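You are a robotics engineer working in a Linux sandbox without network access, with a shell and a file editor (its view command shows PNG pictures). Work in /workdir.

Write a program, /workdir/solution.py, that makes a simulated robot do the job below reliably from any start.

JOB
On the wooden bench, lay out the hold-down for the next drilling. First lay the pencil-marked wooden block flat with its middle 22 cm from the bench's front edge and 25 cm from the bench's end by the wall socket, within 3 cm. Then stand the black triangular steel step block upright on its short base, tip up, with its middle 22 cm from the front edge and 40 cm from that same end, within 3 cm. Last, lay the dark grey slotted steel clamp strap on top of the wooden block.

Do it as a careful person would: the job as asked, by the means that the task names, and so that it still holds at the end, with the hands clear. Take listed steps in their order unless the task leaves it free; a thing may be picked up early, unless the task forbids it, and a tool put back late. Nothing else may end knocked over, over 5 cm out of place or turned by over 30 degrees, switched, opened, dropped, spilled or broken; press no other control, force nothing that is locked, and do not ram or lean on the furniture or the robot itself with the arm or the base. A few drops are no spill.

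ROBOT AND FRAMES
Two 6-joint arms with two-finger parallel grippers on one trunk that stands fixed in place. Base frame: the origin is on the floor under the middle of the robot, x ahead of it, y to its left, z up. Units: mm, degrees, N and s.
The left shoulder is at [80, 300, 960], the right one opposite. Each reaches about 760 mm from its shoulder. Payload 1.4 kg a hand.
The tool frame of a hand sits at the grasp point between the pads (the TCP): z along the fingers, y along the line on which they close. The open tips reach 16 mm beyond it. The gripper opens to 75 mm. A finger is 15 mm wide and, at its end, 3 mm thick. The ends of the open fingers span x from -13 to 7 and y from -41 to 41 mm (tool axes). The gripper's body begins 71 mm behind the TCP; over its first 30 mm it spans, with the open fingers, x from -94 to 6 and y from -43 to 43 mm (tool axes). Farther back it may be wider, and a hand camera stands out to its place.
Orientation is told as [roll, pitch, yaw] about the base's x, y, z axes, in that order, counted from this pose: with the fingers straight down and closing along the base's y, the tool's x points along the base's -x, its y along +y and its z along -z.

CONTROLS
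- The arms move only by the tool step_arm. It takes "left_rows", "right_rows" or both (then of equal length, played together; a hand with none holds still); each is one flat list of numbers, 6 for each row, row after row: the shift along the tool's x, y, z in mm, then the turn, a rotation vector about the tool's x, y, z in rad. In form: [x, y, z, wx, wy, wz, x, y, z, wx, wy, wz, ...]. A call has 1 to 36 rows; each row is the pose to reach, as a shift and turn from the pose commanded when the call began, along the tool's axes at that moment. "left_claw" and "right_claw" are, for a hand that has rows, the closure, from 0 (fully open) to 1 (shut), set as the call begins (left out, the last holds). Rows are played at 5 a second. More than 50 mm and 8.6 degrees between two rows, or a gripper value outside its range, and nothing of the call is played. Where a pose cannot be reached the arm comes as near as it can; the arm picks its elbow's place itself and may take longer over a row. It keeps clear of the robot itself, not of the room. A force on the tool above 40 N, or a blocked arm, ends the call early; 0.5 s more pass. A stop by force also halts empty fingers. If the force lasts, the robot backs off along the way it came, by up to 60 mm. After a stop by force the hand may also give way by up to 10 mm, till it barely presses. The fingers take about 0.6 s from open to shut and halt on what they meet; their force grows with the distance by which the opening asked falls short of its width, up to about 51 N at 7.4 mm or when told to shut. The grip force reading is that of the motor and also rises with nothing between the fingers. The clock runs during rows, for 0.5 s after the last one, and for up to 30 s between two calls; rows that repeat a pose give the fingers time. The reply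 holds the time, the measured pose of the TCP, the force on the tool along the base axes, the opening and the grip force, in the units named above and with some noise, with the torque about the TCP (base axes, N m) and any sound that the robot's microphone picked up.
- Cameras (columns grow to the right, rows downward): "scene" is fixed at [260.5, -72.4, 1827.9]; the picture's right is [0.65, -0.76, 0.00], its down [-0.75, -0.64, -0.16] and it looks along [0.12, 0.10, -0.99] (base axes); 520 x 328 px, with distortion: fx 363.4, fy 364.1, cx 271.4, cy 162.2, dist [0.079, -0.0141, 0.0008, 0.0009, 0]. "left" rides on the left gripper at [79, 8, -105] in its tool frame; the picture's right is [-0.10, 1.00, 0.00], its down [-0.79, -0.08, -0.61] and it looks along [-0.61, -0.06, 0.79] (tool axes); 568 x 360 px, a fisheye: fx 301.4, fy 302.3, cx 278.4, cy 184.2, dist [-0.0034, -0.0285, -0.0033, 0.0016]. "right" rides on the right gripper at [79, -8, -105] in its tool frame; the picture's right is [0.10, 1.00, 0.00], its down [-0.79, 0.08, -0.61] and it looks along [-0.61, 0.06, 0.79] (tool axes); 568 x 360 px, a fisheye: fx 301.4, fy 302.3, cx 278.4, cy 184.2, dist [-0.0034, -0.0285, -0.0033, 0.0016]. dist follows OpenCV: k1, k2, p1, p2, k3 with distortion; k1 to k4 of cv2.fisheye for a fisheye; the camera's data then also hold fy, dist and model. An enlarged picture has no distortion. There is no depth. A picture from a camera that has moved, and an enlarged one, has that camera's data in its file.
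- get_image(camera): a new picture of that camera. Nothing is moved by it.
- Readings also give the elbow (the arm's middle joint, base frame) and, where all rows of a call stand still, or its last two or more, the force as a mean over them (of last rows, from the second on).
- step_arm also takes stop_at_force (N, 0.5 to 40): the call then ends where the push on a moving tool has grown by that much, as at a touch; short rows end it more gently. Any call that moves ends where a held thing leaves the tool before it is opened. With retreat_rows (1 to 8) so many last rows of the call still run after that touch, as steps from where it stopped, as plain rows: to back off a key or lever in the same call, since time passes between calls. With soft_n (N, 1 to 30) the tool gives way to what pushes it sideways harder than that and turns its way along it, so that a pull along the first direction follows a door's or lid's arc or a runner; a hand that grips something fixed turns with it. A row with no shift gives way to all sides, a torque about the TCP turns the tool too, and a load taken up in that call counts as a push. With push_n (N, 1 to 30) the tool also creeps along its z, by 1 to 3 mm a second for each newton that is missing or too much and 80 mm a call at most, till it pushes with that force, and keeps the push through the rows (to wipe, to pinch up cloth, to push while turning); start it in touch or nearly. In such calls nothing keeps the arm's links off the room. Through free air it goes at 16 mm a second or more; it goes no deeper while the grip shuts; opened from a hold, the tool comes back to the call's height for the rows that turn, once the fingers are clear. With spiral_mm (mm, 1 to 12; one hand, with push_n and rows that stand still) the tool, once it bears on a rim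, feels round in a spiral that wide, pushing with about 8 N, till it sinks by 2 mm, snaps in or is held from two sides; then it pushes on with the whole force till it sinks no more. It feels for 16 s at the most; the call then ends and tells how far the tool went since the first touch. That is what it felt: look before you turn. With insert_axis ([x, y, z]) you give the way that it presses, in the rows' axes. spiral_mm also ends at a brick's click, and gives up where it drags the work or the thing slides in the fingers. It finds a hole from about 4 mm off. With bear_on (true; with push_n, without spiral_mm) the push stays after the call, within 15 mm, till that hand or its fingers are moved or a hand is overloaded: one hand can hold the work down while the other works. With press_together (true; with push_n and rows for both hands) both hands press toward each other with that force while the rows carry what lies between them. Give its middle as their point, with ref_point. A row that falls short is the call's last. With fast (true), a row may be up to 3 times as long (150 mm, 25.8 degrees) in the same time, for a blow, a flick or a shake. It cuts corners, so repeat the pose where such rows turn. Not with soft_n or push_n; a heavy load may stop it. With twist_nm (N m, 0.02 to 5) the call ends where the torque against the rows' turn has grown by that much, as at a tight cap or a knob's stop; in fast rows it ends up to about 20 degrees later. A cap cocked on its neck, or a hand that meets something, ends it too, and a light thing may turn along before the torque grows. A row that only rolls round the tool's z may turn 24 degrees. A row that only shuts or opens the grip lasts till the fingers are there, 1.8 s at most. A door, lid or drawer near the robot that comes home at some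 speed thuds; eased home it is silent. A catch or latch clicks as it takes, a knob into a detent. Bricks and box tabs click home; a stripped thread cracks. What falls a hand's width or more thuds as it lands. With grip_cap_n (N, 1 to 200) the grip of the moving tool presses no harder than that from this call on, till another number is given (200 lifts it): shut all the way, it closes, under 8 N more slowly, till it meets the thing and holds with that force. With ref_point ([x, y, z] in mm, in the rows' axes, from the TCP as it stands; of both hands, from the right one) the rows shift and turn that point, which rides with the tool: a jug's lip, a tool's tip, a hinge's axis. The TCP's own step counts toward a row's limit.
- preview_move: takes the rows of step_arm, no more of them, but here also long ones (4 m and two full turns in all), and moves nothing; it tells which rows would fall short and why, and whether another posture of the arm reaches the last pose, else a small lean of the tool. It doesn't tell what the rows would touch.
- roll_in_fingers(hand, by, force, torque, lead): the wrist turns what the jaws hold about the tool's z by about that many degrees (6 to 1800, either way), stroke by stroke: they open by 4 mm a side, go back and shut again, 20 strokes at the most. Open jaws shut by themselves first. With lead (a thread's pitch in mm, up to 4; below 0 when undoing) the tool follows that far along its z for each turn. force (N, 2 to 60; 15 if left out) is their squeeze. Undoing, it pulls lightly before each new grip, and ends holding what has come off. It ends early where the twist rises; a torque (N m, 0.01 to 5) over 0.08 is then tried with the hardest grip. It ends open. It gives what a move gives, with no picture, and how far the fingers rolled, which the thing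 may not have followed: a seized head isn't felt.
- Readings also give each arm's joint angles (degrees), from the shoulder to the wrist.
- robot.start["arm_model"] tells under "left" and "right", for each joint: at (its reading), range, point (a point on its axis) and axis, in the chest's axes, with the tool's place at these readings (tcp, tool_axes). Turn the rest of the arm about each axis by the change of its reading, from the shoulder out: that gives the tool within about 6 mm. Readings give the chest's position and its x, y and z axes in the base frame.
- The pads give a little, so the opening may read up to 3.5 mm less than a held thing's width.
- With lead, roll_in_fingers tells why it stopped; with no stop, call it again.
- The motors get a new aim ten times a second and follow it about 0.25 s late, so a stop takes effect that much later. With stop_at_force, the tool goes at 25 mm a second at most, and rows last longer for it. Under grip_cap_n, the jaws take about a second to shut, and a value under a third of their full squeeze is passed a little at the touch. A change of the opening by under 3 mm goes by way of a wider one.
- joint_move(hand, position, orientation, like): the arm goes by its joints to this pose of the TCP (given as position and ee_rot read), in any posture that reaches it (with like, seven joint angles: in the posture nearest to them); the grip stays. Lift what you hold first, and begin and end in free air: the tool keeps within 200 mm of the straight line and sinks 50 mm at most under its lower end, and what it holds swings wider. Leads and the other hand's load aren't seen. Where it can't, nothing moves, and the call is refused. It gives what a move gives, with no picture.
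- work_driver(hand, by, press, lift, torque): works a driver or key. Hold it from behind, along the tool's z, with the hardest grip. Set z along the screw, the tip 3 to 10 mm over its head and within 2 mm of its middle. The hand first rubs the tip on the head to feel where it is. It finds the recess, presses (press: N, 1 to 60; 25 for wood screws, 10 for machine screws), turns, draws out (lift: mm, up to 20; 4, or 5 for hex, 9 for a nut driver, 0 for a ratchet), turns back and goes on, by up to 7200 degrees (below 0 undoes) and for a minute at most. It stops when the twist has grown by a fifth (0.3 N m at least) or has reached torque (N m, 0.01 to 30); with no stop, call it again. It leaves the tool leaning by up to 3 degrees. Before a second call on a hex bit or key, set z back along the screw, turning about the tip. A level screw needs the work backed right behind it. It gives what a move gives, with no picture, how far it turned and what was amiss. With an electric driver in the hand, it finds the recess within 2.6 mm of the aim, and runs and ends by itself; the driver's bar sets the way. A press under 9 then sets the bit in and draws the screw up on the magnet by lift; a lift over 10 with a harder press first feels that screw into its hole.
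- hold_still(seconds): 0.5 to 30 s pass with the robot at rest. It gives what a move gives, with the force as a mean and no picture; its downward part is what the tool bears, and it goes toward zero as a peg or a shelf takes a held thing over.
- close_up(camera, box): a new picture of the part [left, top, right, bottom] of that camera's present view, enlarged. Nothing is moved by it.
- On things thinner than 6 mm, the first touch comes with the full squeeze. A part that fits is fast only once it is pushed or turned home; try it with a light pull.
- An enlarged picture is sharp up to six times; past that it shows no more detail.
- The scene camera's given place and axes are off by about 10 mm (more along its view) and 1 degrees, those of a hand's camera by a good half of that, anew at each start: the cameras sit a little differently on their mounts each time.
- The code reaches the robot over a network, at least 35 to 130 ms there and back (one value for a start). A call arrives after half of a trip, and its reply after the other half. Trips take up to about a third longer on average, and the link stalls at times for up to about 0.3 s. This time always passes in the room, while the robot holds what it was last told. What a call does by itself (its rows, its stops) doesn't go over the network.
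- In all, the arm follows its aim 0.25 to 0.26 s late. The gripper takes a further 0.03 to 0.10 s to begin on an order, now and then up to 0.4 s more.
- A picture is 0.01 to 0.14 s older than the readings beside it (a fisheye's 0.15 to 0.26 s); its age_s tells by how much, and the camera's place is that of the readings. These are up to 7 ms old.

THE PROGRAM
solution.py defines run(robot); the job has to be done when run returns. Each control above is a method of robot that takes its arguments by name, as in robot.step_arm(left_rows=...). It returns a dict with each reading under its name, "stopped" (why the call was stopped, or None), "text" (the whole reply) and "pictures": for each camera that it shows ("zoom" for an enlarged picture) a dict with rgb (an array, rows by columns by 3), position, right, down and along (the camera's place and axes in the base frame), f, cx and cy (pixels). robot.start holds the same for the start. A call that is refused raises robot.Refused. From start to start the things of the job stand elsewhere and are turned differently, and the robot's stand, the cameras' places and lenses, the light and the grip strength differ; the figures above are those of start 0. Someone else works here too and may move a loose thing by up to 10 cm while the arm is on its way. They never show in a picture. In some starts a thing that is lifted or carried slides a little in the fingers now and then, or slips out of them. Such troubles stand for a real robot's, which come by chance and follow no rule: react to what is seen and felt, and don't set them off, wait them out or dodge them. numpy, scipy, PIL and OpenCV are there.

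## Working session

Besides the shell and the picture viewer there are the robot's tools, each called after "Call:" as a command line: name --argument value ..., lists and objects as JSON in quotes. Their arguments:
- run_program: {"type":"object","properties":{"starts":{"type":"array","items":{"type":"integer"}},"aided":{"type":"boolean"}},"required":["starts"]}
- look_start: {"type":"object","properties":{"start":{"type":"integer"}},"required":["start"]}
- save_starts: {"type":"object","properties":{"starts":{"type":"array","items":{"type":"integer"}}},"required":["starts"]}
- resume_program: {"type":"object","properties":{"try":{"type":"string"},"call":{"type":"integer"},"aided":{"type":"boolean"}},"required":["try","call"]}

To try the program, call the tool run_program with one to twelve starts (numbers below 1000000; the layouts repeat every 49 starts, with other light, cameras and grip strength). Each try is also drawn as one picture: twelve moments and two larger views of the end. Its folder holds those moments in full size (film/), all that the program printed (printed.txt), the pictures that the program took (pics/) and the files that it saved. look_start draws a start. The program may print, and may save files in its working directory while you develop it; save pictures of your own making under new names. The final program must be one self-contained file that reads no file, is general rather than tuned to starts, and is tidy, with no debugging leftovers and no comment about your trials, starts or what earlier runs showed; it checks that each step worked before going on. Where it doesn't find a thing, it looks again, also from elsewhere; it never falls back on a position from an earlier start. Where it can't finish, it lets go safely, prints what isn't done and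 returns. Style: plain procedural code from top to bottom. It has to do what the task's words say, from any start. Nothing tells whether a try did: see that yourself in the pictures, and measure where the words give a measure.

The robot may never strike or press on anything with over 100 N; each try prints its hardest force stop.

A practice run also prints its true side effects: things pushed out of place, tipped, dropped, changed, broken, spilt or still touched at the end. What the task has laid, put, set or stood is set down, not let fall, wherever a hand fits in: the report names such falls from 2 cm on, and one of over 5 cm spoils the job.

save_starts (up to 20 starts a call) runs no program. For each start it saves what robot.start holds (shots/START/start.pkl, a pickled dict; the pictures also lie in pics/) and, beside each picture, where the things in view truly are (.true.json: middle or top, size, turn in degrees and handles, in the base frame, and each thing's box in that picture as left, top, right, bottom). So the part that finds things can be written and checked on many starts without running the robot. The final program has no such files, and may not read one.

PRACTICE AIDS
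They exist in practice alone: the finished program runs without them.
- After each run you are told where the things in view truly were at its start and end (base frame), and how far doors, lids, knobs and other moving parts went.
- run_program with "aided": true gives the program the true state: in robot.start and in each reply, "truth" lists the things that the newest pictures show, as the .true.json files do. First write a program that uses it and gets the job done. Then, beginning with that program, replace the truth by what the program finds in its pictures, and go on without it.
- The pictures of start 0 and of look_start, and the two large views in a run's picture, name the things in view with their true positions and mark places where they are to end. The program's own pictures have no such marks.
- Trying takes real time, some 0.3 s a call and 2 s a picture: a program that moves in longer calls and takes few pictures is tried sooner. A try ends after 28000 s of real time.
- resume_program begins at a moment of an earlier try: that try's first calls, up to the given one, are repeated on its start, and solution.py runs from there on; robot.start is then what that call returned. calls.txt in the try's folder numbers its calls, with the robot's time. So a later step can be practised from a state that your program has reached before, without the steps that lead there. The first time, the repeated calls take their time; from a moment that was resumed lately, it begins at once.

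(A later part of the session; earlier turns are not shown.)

Call:
run_program --starts '[342,321,309,313,324,336,310,311,312,314,315,316]'

```text
start 342: the program ran to its end; ended at 266 s after 139 calls; force stops 0; side effects: none; picture: runs/033_start342/film.png
truly, at the start (base frame, mm): wooden block middle [526.0, 134.0, 909.0], turned 0.0 degrees; side bench top top [693.0, -500.0, 900.0], turned -90.0 degrees; steel step block middle [428.0, -87.0, 913.0], turned -176.0 degrees; steel clamp strap middle [420.0, -290.0, 910.0], turned 95.0 degrees; left side bench drawer middle [566.0, -171.0, 778.0], slid to 0.0 (shut 0.0, open 415.0); microfibre cloth middle [570.0, -558.0, 903.0], its own corners [[451.0, -692.0, 903.0], [694.0, -679.0, 904.0], [684.0, -433.0, 903.0], [440.0, -445.0, 904.0]], 100% lying open
truly, at the end (base frame, mm): wooden block middle [592.0, -2.0, 909.0], turned 0.0 degrees; side bench top top [693.0, -500.0, 900.0], turned -90.0 degrees; steel step block middle [586.0, -152.0, 942.0], turned 107.0 degrees; steel clamp strap middle [591.0, -5.0, 928.0], turned 90.0 degrees; spare cap screw middle [468.0, -740.0, 916.0], turned 0.0 degrees; microfibre cloth middle [570.0, -558.0, 903.0], its own corners [[451.0, -692.0, 903.0], [694.0, -679.0, 904.0], [684.0, -433.0, 903.0], [440.0, -445.0, 904.0]], 100% lying open
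truly, parts that move: left side bench drawer slides from 0 (shut) to 415 (open) mm: 0 at the start, 0 to 0 on the way, 0 at the end; pack two catch turns from 0 (shut) to 9 (open) degrees: -0 at the start, -0 to -0 on the way, -0 at the end; g clamp screw turns from 5000 (shut) to 0 (open) degrees: -0 at the start, -0 to -0 on the way, -0 at the end; g clamp pad slides from -25 (shut) to 42 (open) mm: -0 at the start, -0 to -0 on the way, -0 at the end
Done: the block, the step block and the strap are in their places.

start 321: the program ran to its end; ended at 370 s after 197 calls; force stops 0; side effects: none; picture: runs/033_start321/film.png
truly, at the start (base frame, mm): wooden block middle [473.0, 243.0, 909.0], turned 0.0 degrees; side bench top top [693.0, -450.0, 900.0], turned -90.0 degrees; steel step block middle [428.0, -37.0, 913.0], turned -176.0 degrees; steel clamp strap middle [647.0, -261.0, 910.0], turned -177.0 degrees; left side bench drawer middle [566.0, -121.0, 778.0], slid to 0.0 (shut 0.0, open 415.0); microfibre cloth middle [570.0, -508.0, 903.0], its own corners [[451.0, -642.0, 903.0], [694.0, -629.0, 904.0], [684.0, -383.0, 903.0], [440.0, -395.0, 904.0]], 100% lying open; spare cap screw middle [468.0, -690.0, 916.0], turned 0.0 degrees
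truly, at the end (base frame, mm): wooden block middle [581.0, 48.0, 909.0], turned 6.0 degrees; side bench top top [693.0, -450.0, 900.0], turned -90.0 degrees; steel step block middle [587.0, -97.0, 942.0], turned 64.0 degrees; steel clamp strap middle [574.0, 52.0, 928.0], turned 101.0 degrees; spare cap screw middle [468.0, -690.0, 916.0], turned 0.0 degrees; microfibre cloth middle [570.0, -508.0, 903.0], its own corners [[451.0, -642.0, 903.0], [694.0, -629.0, 904.0], [684.0, -383.0, 903.0], [440.0, -395.0, 904.0]], 100% lying open
truly, parts that move: left side bench drawer slides from 0 (shut) to 415 (open) mm: 0 at the start, 0 to 0 on the way, 0 at the end; pack two catch turns from 0 (shut) to 9 (open) degrees: -0 at the start, -0 to -0 on the way, -0 at the end; g clamp screw turns from 5000 (shut) to 0 (open) degrees: -0 at the start, -0 to -0 on the way, -0 at the end; g clamp pad slides from -25 (shut) to 42 (open) mm: -0 at the start, -0 to -0 on the way, -0 at the end
Trouble: the step block is no longer where it was
Done: the block, the step block and the strap are in their places.

start 309: the program ran to its end; ended at 326 s after 179 calls; force stops 0; side effects: none; picture: runs/033_start309/film.png
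truly, at the start (base frame, mm): wooden block middle [519.0, 158.0, 909.0], turned 0.0 degrees; side bench top top [693.0, -450.0, 900.0], turned -90.0 degrees; steel step block middle [428.0, -37.0, 913.0], turned -176.0 degrees; steel clamp strap middle [598.0, -238.0, 910.0], turned 28.0 degrees; left side bench drawer middle [566.0, -121.0, 778.0], slid to 0.0 (shut 0.0, open 415.0); microfibre cloth middle [570.0, -508.0, 903.0], its own corners [[451.0, -642.0, 903.0], [694.0, -629.0, 904.0], [684.0, -383.0, 903.0], [440.0, -395.0, 904.0]], 100% lying open; spare cap screw middle [468.0, -690.0, 916.0], turned 0.0 degrees
truly, at the end (base frame, mm): wooden block middle [590.0, 53.0, 909.0], turned 5.0 degrees; side bench top top [693.0, -450.0, 900.0], turned -90.0 degrees; steel step block middle [593.0, -92.0, 942.0], turned 105.0 degrees; steel clamp strap middle [590.0, 48.0, 928.0], turned 96.0 degrees; spare cap screw middle [468.0, -690.0, 916.0], turned 0.0 degrees; microfibre cloth middle [570.0, -508.0, 903.0], its own corners [[451.0, -642.0, 903.0], [694.0, -629.0, 904.0], [684.0, -383.0, 903.0], [440.0, -395.0, 904.0]], 100% lying open
truly, parts that move: left side bench drawer slides from 0 (shut) to 415 (open) mm: 0 at the start, 0 to 0 on the way, 0 at the end; pack two catch turns from 0 (shut) to 9 (open) degrees: -0 at the start, -0 to -0 on the way, -0 at the end; g clamp screw turns from 5000 (shut) to 0 (open) degrees: -0 at the start, -0 to -0 on the way, -0 at the end; g clamp pad slides from -25 (shut) to 42 (open) mm: -0 at the start, -0 to -0 on the way, -0 at the end
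Trouble: the wooden block is no longer where it was
Done: the block, the step block and the strap are in their places.

start 313: the program ran to its end; ended at 375 s after 187 calls; force stops 0; side effects: none; picture: runs/033_start313/film.png
truly, at the start (base frame, mm): wooden block middle [477.0, 206.0, 909.0], turned 0.0 degrees; side bench top top [643.0, -500.0, 900.0], turned -90.0 degrees; steel step block middle [378.0, -87.0, 913.0], turned -176.0 degrees; steel clamp strap middle [578.0, -321.0, 910.0], turned 169.0 degrees; microfibre cloth middle [520.0, -558.0, 903.0], its own corners [[401.0, -692.0, 903.0], [644.0, -679.0, 904.0], [634.0, -433.0, 903.0], [390.0, -445.0, 904.0]], 100% lying open; spare cap screw middle [418.0, -740.0, 916.0], turned 0.0 degrees
truly, at the end (base frame, mm): wooden block middle [539.0, -5.0, 909.0], turned 1.0 degrees; side bench top top [643.0, -500.0, 900.0], turned -90.0 degrees; steel step block middle [536.0, -147.0, 942.0], turned 135.0 degrees; steel clamp strap middle [537.0, 1.0, 928.0], turned 91.0 degrees; spare cap screw middle [418.0, -740.0, 916.0], turned 0.0 degrees; microfibre cloth middle [520.0, -558.0, 903.0], its own corners [[401.0, -692.0, 903.0], [644.0, -679.0, 904.0], [634.0, -433.0, 903.0], [390.0, -445.0, 904.0]], 100% lying open
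truly, parts that move: pack two catch turns from 0 (shut) to 9 (open) degrees: -0 at the start, -0 to -0 on the way, -0 at the end; left side bench drawer slides from 0 (shut) to 415 (open) mm: 0 at the start, 0 to 0 on the way, 0 at the end; g clamp screw turns from 5000 (shut) to 0 (open) degrees: -0 at the start, -0 to -0 on the way, -0 at the end; g clamp pad slides from -25 (shut) to 42 (open) mm: -0 at the start, -0 to -0 on the way, -0 at the end
Trouble: the wooden block is no longer where it was
Done: the block, the step block and the strap are in their places.

start 324: the program ran to its end; ended at 367 s after 193 calls; force stops 0; side effects: none; picture: runs/033_start324/film.png
truly, at the start (base frame, mm): wooden block middle [507.0, 227.0, 909.0], turned 0.0 degrees; side bench top top [693.0, -450.0, 900.0], turned -90.0 degrees; steel step block middle [428.0, -37.0, 913.0], turned -176.0 degrees; steel clamp strap middle [622.0, -223.0, 910.0], turned -178.0 degrees; microfibre cloth middle [570.0, -508.0, 903.0], its own corners [[451.0, -642.0, 903.0], [694.0, -629.0, 904.0], [684.0, -383.0, 903.0], [440.0, -395.0, 904.0]], 100% lying open; left side bench drawer middle [566.0, -121.0, 778.0], slid to 0.0 (shut 0.0, open 415.0); spare cap screw middle [468.0, -690.0, 916.0], turned 0.0 degrees
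truly, at the end (base frame, mm): wooden block middle [590.0, 52.0, 909.0], turned 5.0 degrees; side bench top top [693.0, -450.0, 900.0], turned -90.0 degrees; steel step block middle [591.0, -91.0, 942.0], turned 132.0 degrees; steel clamp strap middle [591.0, 45.0, 928.0], turned -85.0 degrees; spare cap screw middle [468.0, -690.0, 916.0], turned 0.0 degrees; microfibre cloth middle [570.0, -508.0, 903.0], its own corners [[451.0, -642.0, 903.0], [694.0, -629.0, 904.0], [684.0, -383.0, 903.0], [440.0, -395.0, 904.0]], 100% lying open
truly, parts that move: left side bench drawer slides from 0 (shut) to 415 (open) mm: 0 at the start, 0 to 0 on the way, 0 at the end; pack two catch turns from 0 (shut) to 9 (open) degrees: -0 at the start, -0 to -0 on the way, -0 at the end; g clamp screw turns from 5000 (shut) to 0 (open) degrees: -0 at the start, -0 to -0 on the way, -0 at the end; g clamp pad slides from -25 (shut) to 42 (open) mm: -0 at the start, -0 to -0 on the way, -0 at the end
Trouble: the clamp strap is no longer where it was
Done: the block, the step block and the strap are in their places.

start 336: the program ran to its end; ended at 412 s after 219 calls; force stops 0; side effects: none; picture: runs/033_start336/film.png
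truly, at the start (base frame, mm): wooden block middle [510.0, 254.0, 909.0], turned 0.0 degrees; side bench top top [743.0, -400.0, 900.0], turned -90.0 degrees; steel step block middle [478.0, 13.0, 913.0], turned -176.0 degrees; steel clamp strap middle [680.0, -169.0, 910.0], turned 157.0 degrees; microfibre cloth middle [620.0, -458.0, 903.0], its own corners [[501.0, -592.0, 903.0], [744.0, -579.0, 904.0], [734.0, -333.0, 903.0], [490.0, -345.0, 904.0]], 100% lying open; spare cap screw middle [518.0, -640.0, 916.0], turned 0.0 degrees; left side bench drawer middle [616.0, -71.0, 778.0], slid to 0.0 (shut 0.0, open 415.0)
truly, at the end (base frame, mm): wooden block middle [638.0, 98.0, 909.0], turned 1.0 degrees; side bench top top [743.0, -400.0, 900.0], turned -90.0 degrees; steel step block middle [640.0, -59.0, 942.0], turned -120.0 degrees; steel clamp strap middle [638.0, 94.0, 928.0], turned 91.0 degrees; spare cap screw middle [518.0, -640.0, 916.0], turned 0.0 degrees
truly, parts that move: left side bench drawer slides from 0 (shut) to 415 (open) mm: 0 at the start, 0 to 0 on the way, 0 at the end; pack two catch turns from 0 (shut) to 9 (open) degrees: -0 at the start, -0 to -0 on the way, -0 at the end; g clamp screw turns from 5000 (shut) to 0 (open) degrees: -0 at the start, -0 to -0 on the way, -0 at the end; g clamp pad slides from -25 (shut) to 42 (open) mm: -0 at the start, -0 to -0 on the way, -0 at the end
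Trouble: the wooden block is no longer where it was
Done: the block, the step block and the strap are in their places.

start 310: the program ran to its end; ended at 327 s after 161 calls; force stops 0; side effects: none; picture: runs/033_start310/film.png
truly, at the start (base frame, mm): wooden block middle [439.0, 67.0, 909.0], turned 0.0 degrees; side bench top top [643.0, -500.0, 900.0], turned -90.0 degrees; steel step block middle [378.0, -87.0, 913.0], turned -176.0 degrees; steel clamp strap middle [614.0, -249.0, 910.0], turned 48.0 degrees; microfibre cloth middle [520.0, -558.0, 903.0], its own corners [[401.0, -692.0, 903.0], [644.0, -679.0, 904.0], [634.0, -433.0, 903.0], [390.0, -445.0, 904.0]], 100% lying open; spare cap screw middle [418.0, -740.0, 916.0], turned 0.0 degrees
truly, at the end (base frame, mm): wooden block middle [539.0, -2.0, 909.0], turned 7.0 degrees; side bench top top [643.0, -500.0, 900.0], turned -90.0 degrees; steel step block middle [537.0, -154.0, 942.0], turned 119.0 degrees; steel clamp strap middle [535.0, 0.0, 928.0], turned 101.0 degrees; spare cap screw middle [418.0, -740.0, 916.0], turned 0.0 degrees; microfibre cloth middle [520.0, -558.0, 903.0], its own corners [[401.0, -692.0, 903.0], [644.0, -679.0, 904.0], [634.0, -433.0, 903.0], [390.0, -445.0, 904.0]], 100% lying open
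truly, parts that move: pack two catch turns from 0 (shut) to 9 (open) degrees: -0 at the start, -0 to -0 on the way, -0 at the end; left side bench drawer slides from 0 (shut) to 415 (open) mm: 0 at the start, 0 to 0 on the way, 0 at the end; g clamp screw turns from 5000 (shut) to 0 (open) degrees: -0 at the start, -0 to -0 on the way, -0 at the end; g clamp pad slides from -25 (shut) to 42 (open) mm: -0 at the start, -0 to -0 on the way, -0 at the end
Trouble: the step block is no longer where it was
Done: the block, the step block and the strap are in their places.

start 311: the program ran to its end; ended at 287 s after 143 calls; force stops 0; side effects: none; picture: runs/033_start311/film.png
truly, at the start (base frame, mm): wooden block middle [521.0, 88.0, 909.0], turned 0.0 degrees; side bench top top [693.0, -500.0, 900.0], turned -90.0 degrees; steel step block middle [428.0, -87.0, 913.0], turned -176.0 degrees; steel clamp strap middle [550.0, -229.0, 910.0], turned 109.0 degrees; left side bench drawer middle [566.0, -171.0, 778.0], slid to 0.0 (shut 0.0, open 415.0); microfibre cloth middle [570.0, -558.0, 903.0], its own corners [[451.0, -692.0, 903.0], [694.0, -679.0, 904.0], [684.0, -433.0, 903.0], [440.0, -445.0, 904.0]], 100% lying open
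truly, at the end (base frame, mm): wooden block middle [589.0, -6.0, 909.0], turned 0.0 degrees; side bench top top [693.0, -500.0, 900.0], turned -90.0 degrees; steel step block middle [583.0, -152.0, 942.0], turned 112.0 degrees; steel clamp strap middle [580.0, -3.0, 928.0], turned 90.0 degrees; microfibre cloth middle [570.0, -558.0, 903.0], its own corners [[451.0, -692.0, 903.0], [694.0, -679.0, 904.0], [684.0, -433.0, 903.0], [440.0, -445.0, 904.0]], 100% lying open
truly, parts that move: left side bench drawer slides from 0 (shut) to 415 (open) mm: 0 at the start, 0 to 0 on the way, 0 at the end; pack two catch turns from 0 (shut) to 9 (open) degrees: -0 at the start, -0 to -0 on the way, -0 at the end; g clamp screw turns from 5000 (shut) to 0 (open) degrees: -0 at the start, -0 to -0 on the way, -0 at the end; g clamp pad slides from -25 (shut) to 42 (open) mm: -0 at the start, -0 to -0 on the way, -0 at the end
Trouble: stopped in row 3 (left hand): the held thing left the tool; the commanded pose is now the measured one
Done: the block, the step block and the strap are in their places.

start 312: the program ran to its end; ended at 358 s after 204 calls; force stops 0; side effects: none; picture: runs/033_start312/film.png
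truly, at the start (base frame, mm): wooden block middle [556.0, 191.0, 909.0], turned 0.0 degrees; side bench top top [743.0, -500.0, 900.0], turned -90.0 degrees; steel step block middle [478.0, -87.0, 913.0], turned -176.0 degrees; steel clamp strap middle [579.0, -253.0, 910.0], turned -129.0 degrees; left side bench drawer middle [616.0, -171.0, 778.0], slid to 0.0 (shut 0.0, open 415.0); microfibre cloth middle [620.0, -558.0, 903.0], its own corners [[501.0, -692.0, 903.0], [744.0, -679.0, 904.0], [734.0, -433.0, 903.0], [490.0, -445.0, 904.0]], 100% lying open
truly, at the end (base frame, mm): wooden block middle [641.0, 0.0, 909.0], turned -13.0 degrees; side bench top top [743.0, -500.0, 900.0], turned -90.0 degrees; steel step block middle [635.0, -147.0, 942.0], turned 75.0 degrees; steel clamp strap middle [639.0, -4.0, 928.0], turned -103.0 degrees
truly, parts that move: left side bench drawer slides from 0 (shut) to 415 (open) mm: 0 at the start, 0 to 0 on the way, 0 at the end; pack two catch turns from 0 (shut) to 9 (open) degrees: -0 at the start, -0 to -0 on the way, -0 at the end; g clamp screw turns from 5000 (shut) to 0 (open) degrees: -0 at the start, -0 to -0 on the way, -0 at the end; g clamp pad slides from -25 (shut) to 42 (open) mm: -0 at the start, -0 to -0 on the way, -0 at the end
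Trouble: the wooden block is no longer where it was
Done: the block, the step block and the strap are in their places.

start 314: the program ran to its end; ended at 449 s after 237 calls; force stops 0; side effects: none; picture: runs/033_start314/film.png
truly, at the start (base frame, mm): wooden block middle [505.0, 222.0, 909.0], turned 0.0 degrees; side bench top top [743.0, -450.0, 900.0], turned -90.0 degrees; steel step block middle [478.0, -37.0, 913.0], turned -176.0 degrees; steel clamp strap middle [571.0, -190.0, 910.0], turned 76.0 degrees; left side bench drawer middle [616.0, -121.0, 778.0], slid to 0.0 (shut 0.0, open 415.0); microfibre cloth middle [620.0, -508.0, 903.0], its own corners [[501.0, -642.0, 903.0], [744.0, -629.0, 904.0], [734.0, -383.0, 903.0], [490.0, -395.0, 904.0]], 100% lying open; spare cap screw middle [518.0, -690.0, 916.0], turned 0.0 degrees
truly, at the end (base frame, mm): wooden block middle [641.0, 47.0, 909.0], turned -6.0 degrees; side bench top top [743.0, -450.0, 900.0], turned -90.0 degrees; steel step block middle [637.0, -95.0, 942.0], turned 91.0 degrees; steel clamp strap middle [636.0, 41.0, 928.0], turned -97.0 degrees; spare cap screw middle [518.0, -690.0, 916.0], turned 0.0 degrees
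truly, parts that move: left side bench drawer slides from 0 (shut) to 415 (open) mm: 0 at the start, 0 to 0 on the way, 0 at the end; pack two catch turns from 0 (shut) to 9 (open) degrees: -0 at the start, -0 to -0 on the way, -0 at the end; g clamp screw turns from 5000 (shut) to 0 (open) degrees: -0 at the start, -0 to -0 on the way, -0 at the end; g clamp pad slides from -25 (shut) to 42 (open) mm: -0 at the start, -0 to -0 on the way, -0 at the end
Trouble: stopped in row 8 (left hand): the held thing left the tool; the commanded pose is now the measured one
Trouble: stopped in row 15 (left hand): the held thing left the tool; the commanded pose is now the measured one
Trouble: stopped in row 36 (right hand): the held thing left the tool; the commanded pose is now the measured one
Done: the block, the step block and the strap are in their places.

start 315: the program ran to its end; ended at 318 s after 167 calls; force stops 0; side effects: none; picture: runs/033_start315/film.png
truly, at the start (base frame, mm): wooden block middle [463.0, 110.0, 909.0], turned 0.0 degrees; side bench top top [643.0, -500.0, 900.0], turned -90.0 degrees; steel step block middle [378.0, -87.0, 913.0], turned -176.0 degrees; steel clamp strap middle [533.0, -360.0, 910.0], turned -31.0 degrees; microfibre cloth middle [520.0, -558.0, 903.0], its own corners [[401.0, -692.0, 903.0], [644.0, -679.0, 904.0], [634.0, -433.0, 903.0], [390.0, -445.0, 904.0]], 100% lying open; spare cap screw middle [418.0, -740.0, 916.0], turned 0.0 degrees
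truly, at the end (base frame, mm): wooden block middle [541.0, 1.0, 909.0], turned 6.0 degrees; side bench top top [643.0, -500.0, 900.0], turned -90.0 degrees; steel step block middle [534.0, -153.0, 942.0], turned 132.0 degrees; steel clamp strap middle [544.0, 3.0, 928.0], turned -84.0 degrees; spare cap screw middle [418.0, -740.0, 916.0], turned 0.0 degrees; microfibre cloth middle [520.0, -558.0, 903.0], its own corners [[401.0, -692.0, 903.0], [644.0, -679.0, 904.0], [634.0, -433.0, 903.0], [390.0, -445.0, 904.0]], 100% lying open
truly, parts that move: pack two catch turns from 0 (shut) to 9 (open) degrees: -0 at the start, -0 to -0 on the way, -0 at the end; left side bench drawer slides from 0 (shut) to 415 (open) mm: 0 at the start, 0 to 0 on the way, 0 at the end; g clamp screw turns from 5000 (shut) to 0 (open) degrees: -0 at the start, -0 to -0 on the way, -0 at the end
Trouble: stopped in row 13 (left hand): the held thing left the tool; the commanded pose is now the measured one
Done: the block, the step block and the strap are in their places.

start 316: the program ran to its end; ended at 282 s after 161 calls; force stops 0; side effects: none; picture: runs/033_start316/film.png
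truly, at the start (base frame, mm): wooden block middle [488.0, 272.0, 909.0], turned 0.0 degrees; side bench top top [693.0, -450.0, 900.0], turned -90.0 degrees; steel step block middle [428.0, -37.0, 913.0], turned -176.0 degrees; steel clamp strap middle [575.0, -263.0, 910.0], turned 162.0 degrees; left side bench drawer middle [566.0, -121.0, 778.0], slid to 0.0 (shut 0.0, open 415.0); microfibre cloth middle [570.0, -508.0, 903.0], its own corners [[451.0, -642.0, 903.0], [694.0, -629.0, 904.0], [684.0, -383.0, 903.0], [440.0, -395.0, 904.0]], 100% lying open
truly, at the end (base frame, mm): wooden block middle [586.0, 56.0, 909.0], turned 6.0 degrees; side bench top top [693.0, -450.0, 900.0], turned -90.0 degrees; steel step block middle [584.0, -84.0, 942.0], turned 109.0 degrees; steel clamp strap middle [574.0, 62.0, 928.0], turned 101.0 degrees; microfibre cloth middle [570.0, -508.0, 903.0], its own corners [[451.0, -642.0, 903.0], [694.0, -629.0, 904.0], [684.0, -383.0, 903.0], [440.0, -395.0, 904.0]], 100% lying open
truly, parts that move: left side bench drawer slides from 0 (shut) to 415 (open) mm: 0 at the start, 0 to 0 on the way, 0 at the end; pack two catch turns from 0 (shut) to 9 (open) degrees: -0 at the start, -0 to -0 on the way, -0 at the end; g clamp screw turns from 5000 (shut) to 0 (open) degrees: -0 at the start, -0 to -0 on the way, -0 at the end; g clamp pad slides from -25 (shut) to 42 (open) mm: -0 at the start, -0 to -0 on the way, -0 at the end
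Trouble: the wooden block is no longer where it was
Done: the block, the step block and the strap are in their places.
```

```bash
cd /workdir; ls; wc -l solution.py; md5sum solution.py; python3 -m py_compile solution.py && echo ok; grep -n "open(\|truth\|pickle\|imwrite\|np.save\|np.load" solution.py | head; ls -d */ | head -50
```

```text
dev
pics
runs
shots
solution.py
start0
1609 solution.py
645dded94d269b0139b821a06a2cc291  solution.py
ok
__pycache__/
dev/
pics/
runs/
shots/
start0/
```

```bash
cd /workdir; ls runs | tail -5; ls runs/$(ls runs | tail -1) | head -30; sed -n 1,200p solution.py
```

```text
033_start316
033_start321
033_start324
033_start336
033_start342
calls.txt
film
film.png
pics
printed.txt
solution.py
"""Lay out the hold-down on the bench: wooden block, step block, clamp strap.

All places are kept in the frame of a top view of the bench that is made with the scene
camera. Things are found by fitting their edges to pictures. A hand's true pose is found by
matching the wood grain in its camera's picture to the top view. Units: mm, degrees, N.
Poses are 4 x 4 matrices.
"""
from types import SimpleNamespace

import cv2
import numpy as np
from scipy.ndimage import map_coordinates
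from scipy.optimize import least_squares, minimize
from scipy.spatial import ConvexHull
from scipy.spatial.transform import Rotation

TOP = 900.0                                      # height of the bench top
WOOD, STEP, STRAP = "wooden block", "step block", "clamp strap"
GOALS = {WOOD: (220, 250), STEP: (220, 400)}     # from the front edge, from the socket's end
SIDE = {"left": 1.0, "right": -1.0}


class Trouble(Exception):
    """A step did not work and has to be tried again."""


# ---------------------------------------------------------------- poses

def turn(axis, degrees):
    """The turn about axis 'x', 'y' or 'z'; a stack of them for an array of angles."""
    angle = np.radians(degrees)
    i, j = {"x": (1, 2), "y": (2, 0), "z": (0, 1)}[axis]
    pose = np.zeros(np.shape(angle) + (4, 4)) + np.eye(4)
    pose[..., i, i] = pose[..., j, j] = np.cos(angle)
    pose[..., j, i], pose[..., i, j] = np.sin(angle), -np.sin(angle)
    return pose


def shift(x, y, z):
    xyz = np.stack(np.broadcast_arrays(x, y, z), -1)
    pose = np.zeros(xyz.shape[:-1] + (4, 4)) + np.eye(4)
    pose[..., :3, 3] = xyz
    return pose


def apply(pose, points):
    return points @ np.swapaxes(pose[..., :3, :3], -1, -2) + pose[..., None, :3, 3]


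def nudged(pose, change):
    """The pose shifted by change[:3] and turned on the spot by change[3:], in fixed axes."""
    new = pose.copy()
    new[:3, 3] += change[:3]
    new[:3, :3] = Rotation.from_rotvec(change[3:], degrees=True).as_matrix() @ pose[:3, :3]
    return new


def difference(pose, origin):
    """The change that nudges origin into pose."""
    spin = Rotation.from_matrix(pose[:3, :3] @ origin[:3, :3].T).as_rotvec(degrees=True)
    return np.r_[pose[:3, 3] - origin[:3, 3], spin]


def between(start, end, count):
    """So many poses on the straight way from the start, the last of them the end."""
    change = difference(end, start)
    return [nudged(start, change * (i + 1) / count) for i in range(count)]


def unit(vectors):
    return vectors / (np.linalg.norm(vectors, axis=-1, keepdims=True) + 1e-9)


def heading(vector):
    return np.degrees(np.arctan2(vector[..., 1], vector[..., 0]))


def wrapped(degrees):
    return (degrees + 180) % 360 - 180


inverse = np.linalg.inv
length = np.linalg.norm


# ---------------------------------------------------------------- the arm's geometry

# Joints: turn, shoulder, elbow bend, wrist pitch, wrist yaw, roll.
LOWEST_JOINTS = np.array([-140, -80, 0, -74, -88, -118])
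HIGHEST_JOINTS = np.array([140, 118, 161, 101.7, 88, 118])
UPPER_ARM, FOREARM, WRIST, WRIST_TO_TCP = 264.0, 252.2, 74.0, (44.0, 0.0, 166.3)
OPEN = 75.0
STIFFNESS = np.array([80, 80, 80, 10, 10, 10]) * 1e3      # N mm a radian
STICKING = np.array([0.15, 0.4, 0.4, 0.4, 0.3, 0.2])      # how far friction holds a joint back


def shoulder(side):
    return np.array([60.0, 300.0 * SIDE[side], 960.0])


def tool_at(side, joints):
    q = np.moveaxis(joints, -1, 0)
    return (shift(*shoulder(side)) @ turn("z", q[0]) @ shift(20, 0, 0) @ turn("y", q[1])
            @ shift(0, 0, UPPER_ARM) @ turn("y", q[2]) @ shift(0, 0, FOREARM) @ turn("y", q[3])
            @ shift(0, 0, WRIST) @ turn("x", -q[4]) @ turn("z", q[5]) @ shift(*WRIST_TO_TCP))


def joints_for(side, tool):
    """The joint angles for tool poses. Out of reach, the elbow's bend is 0."""
    x, y, z, place = np.moveaxis(tool[..., :3, :], -1, 0)
    wrist = place - WRIST_TO_TCP[0] * x - WRIST_TO_TCP[2] * z - shoulder(side)
    out = unit(wrist * (1, 1, 0))
    pitch = np.arctan2((z * out).sum(-1), z[..., 2]) % (2 * np.pi)
    yaw = np.arcsin(np.clip(np.cross(out, z)[..., 2], -1, 1))
    ahead = length(wrist[..., :2], axis=-1) - 20 - WRIST * np.sin(pitch)
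    above = wrist[..., 2] - WRIST * np.cos(pitch)
    bend = np.arccos(np.clip((ahead ** 2 + above ** 2 - UPPER_ARM ** 2 - FOREARM ** 2)
                             / (2 * UPPER_ARM * FOREARM), -1, 1))
    lean = np.arctan2(ahead, above) - np.arctan2(FOREARM * np.sin(bend),
                                                 UPPER_ARM + FOREARM * np.cos(bend))
    unrolled = np.cos(pitch)[..., None] * out - np.sin(pitch)[..., None] * (0, 0, 1)
    roll = np.arctan2(-(y * unrolled).sum(-1), (x * unrolled).sum(-1))
    return np.degrees(np.stack([np.arctan2(out[..., 1], out[..., 0]), lean, bend,
                                pitch - lean - bend, yaw, roll], -1))


def joint_room(joints):
    """Degrees to the nearest limit; an elbow that is nearly straight counts as at its limit."""
    room = np.minimum(joints - LOWEST_JOINTS, HIGHEST_JOINTS - joints)
    room[..., 2] = np.minimum(room[..., 2], (joints[..., 2] - 14) / 2.5)
    return room.min(-1)


def levers(side, joints, point):
    """How far a point of the tool rises (mm a radian) as each joint turns."""
    moved = tool_at(side, joints[..., None, :] + np.vstack([np.zeros(6), 0.01 * np.eye(6)]))
    heights = moved[..., 2, :] @ np.r_[point, 1]
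    return (heights[..., 1:] - heights[..., :1]) / np.radians(0.01)


def aimed(place, azimuth, tilt):
    """The tool pointing down and, by the tilt, toward the azimuth, with its camera underneath."""
    return shift(*place) @ turn("z", azimuth) @ turn("y", 180 - np.asarray(tilt))


def finger_points(opening):
    """Points on the finger on the tool's +y side."""
    return np.array([(x, opening / 2 + y, z)
                     for z, thick in ((16, 3), (4, 5), (-10, 7), (-27, 14), (-45, 23), (-62, 24))
                     for x in np.linspace(6.5, -4 - 0.73 * (16 - z), 2 + (16 - z) // 30)
                     for y in (0, thick)])


def hand_points(opening=OPEN):
    """Points on the fingers, the gripper's body and the camera (tool frame)."""
    finger = finger_points(opening)
    body = [(x, y, z) for x in (6, -44, -94) for y in (-43, -14, 14, 43) for z in (-71, -105, -140)]
    ball = [20 * np.array((np.cos(a), y, np.sin(a))) for a in np.arange(0, 6.2, np.pi / 6)
            for y in (-1, 0, 1)]
    return np.vstack([finger, finger * (1, -1, 1), body, np.add(ball, (79, 0, -105)),
                      [(25, 0, -110), (45, 0, -110)]])


# ---------------------------------------------------------------- cameras

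MAP_CORNER, MAP_SHAPE = np.array([140.0, -540.0]), (760, 1020)      # the top view, 1 mm a pixel


def as_view(picture):
    """A picture of the robot, with its camera's place and axes as a pose."""
    u, _, v = np.linalg.svd(np.stack([picture[k] for k in ("right", "down", "along")], 1))
    pose = shift(*picture["position"])
    pose[:3, :3] = u @ v
    return dict(picture, pose=pose, rgb=np.asarray(picture["rgb"], np.float32))


def project(view, points):
    """Pixels (column, row) of points."""
    x, y, z = np.moveaxis((points - view["pose"][:3, 3]) @ view["pose"][:3, :3], -1, 0)
    k = view.get("dist")
    if view.get("model") == "fisheye":
        radius = np.hypot(x, y) + 1e-9
        angle = np.minimum(np.arctan2(radius, z), 1.35)
        scale = angle * np.polyval([k[3], k[2], k[1], k[0], 1], angle ** 2) / radius
        x, y = x * scale, y * scale
    else:
        x, y = x / np.maximum(z, 1), y / np.maximum(z, 1)
        if k is not None:
            r2 = np.minimum(x * x + y * y, 3)
            scale = np.polyval([k[4], k[1], k[0], 1], r2)
            x, y = (x * scale + 2 * k[2] * x * y + k[3] * (r2 + 2 * x * x),
                    y * scale + 2 * k[3] * x * y + k[2] * (r2 + 2 * y * y))
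    return np.stack([view["f"] * x + view["cx"], view.get("fy", view["f"]) * y + view["cy"]], -1)


def border_distance(view, pixels):
    """How far pixels lie inside the picture (below 0: outside)."""
    size = np.array(view["rgb"].shape[1::-1]) - 1
    return np.minimum(pixels, size - pixels).min(-1)
```

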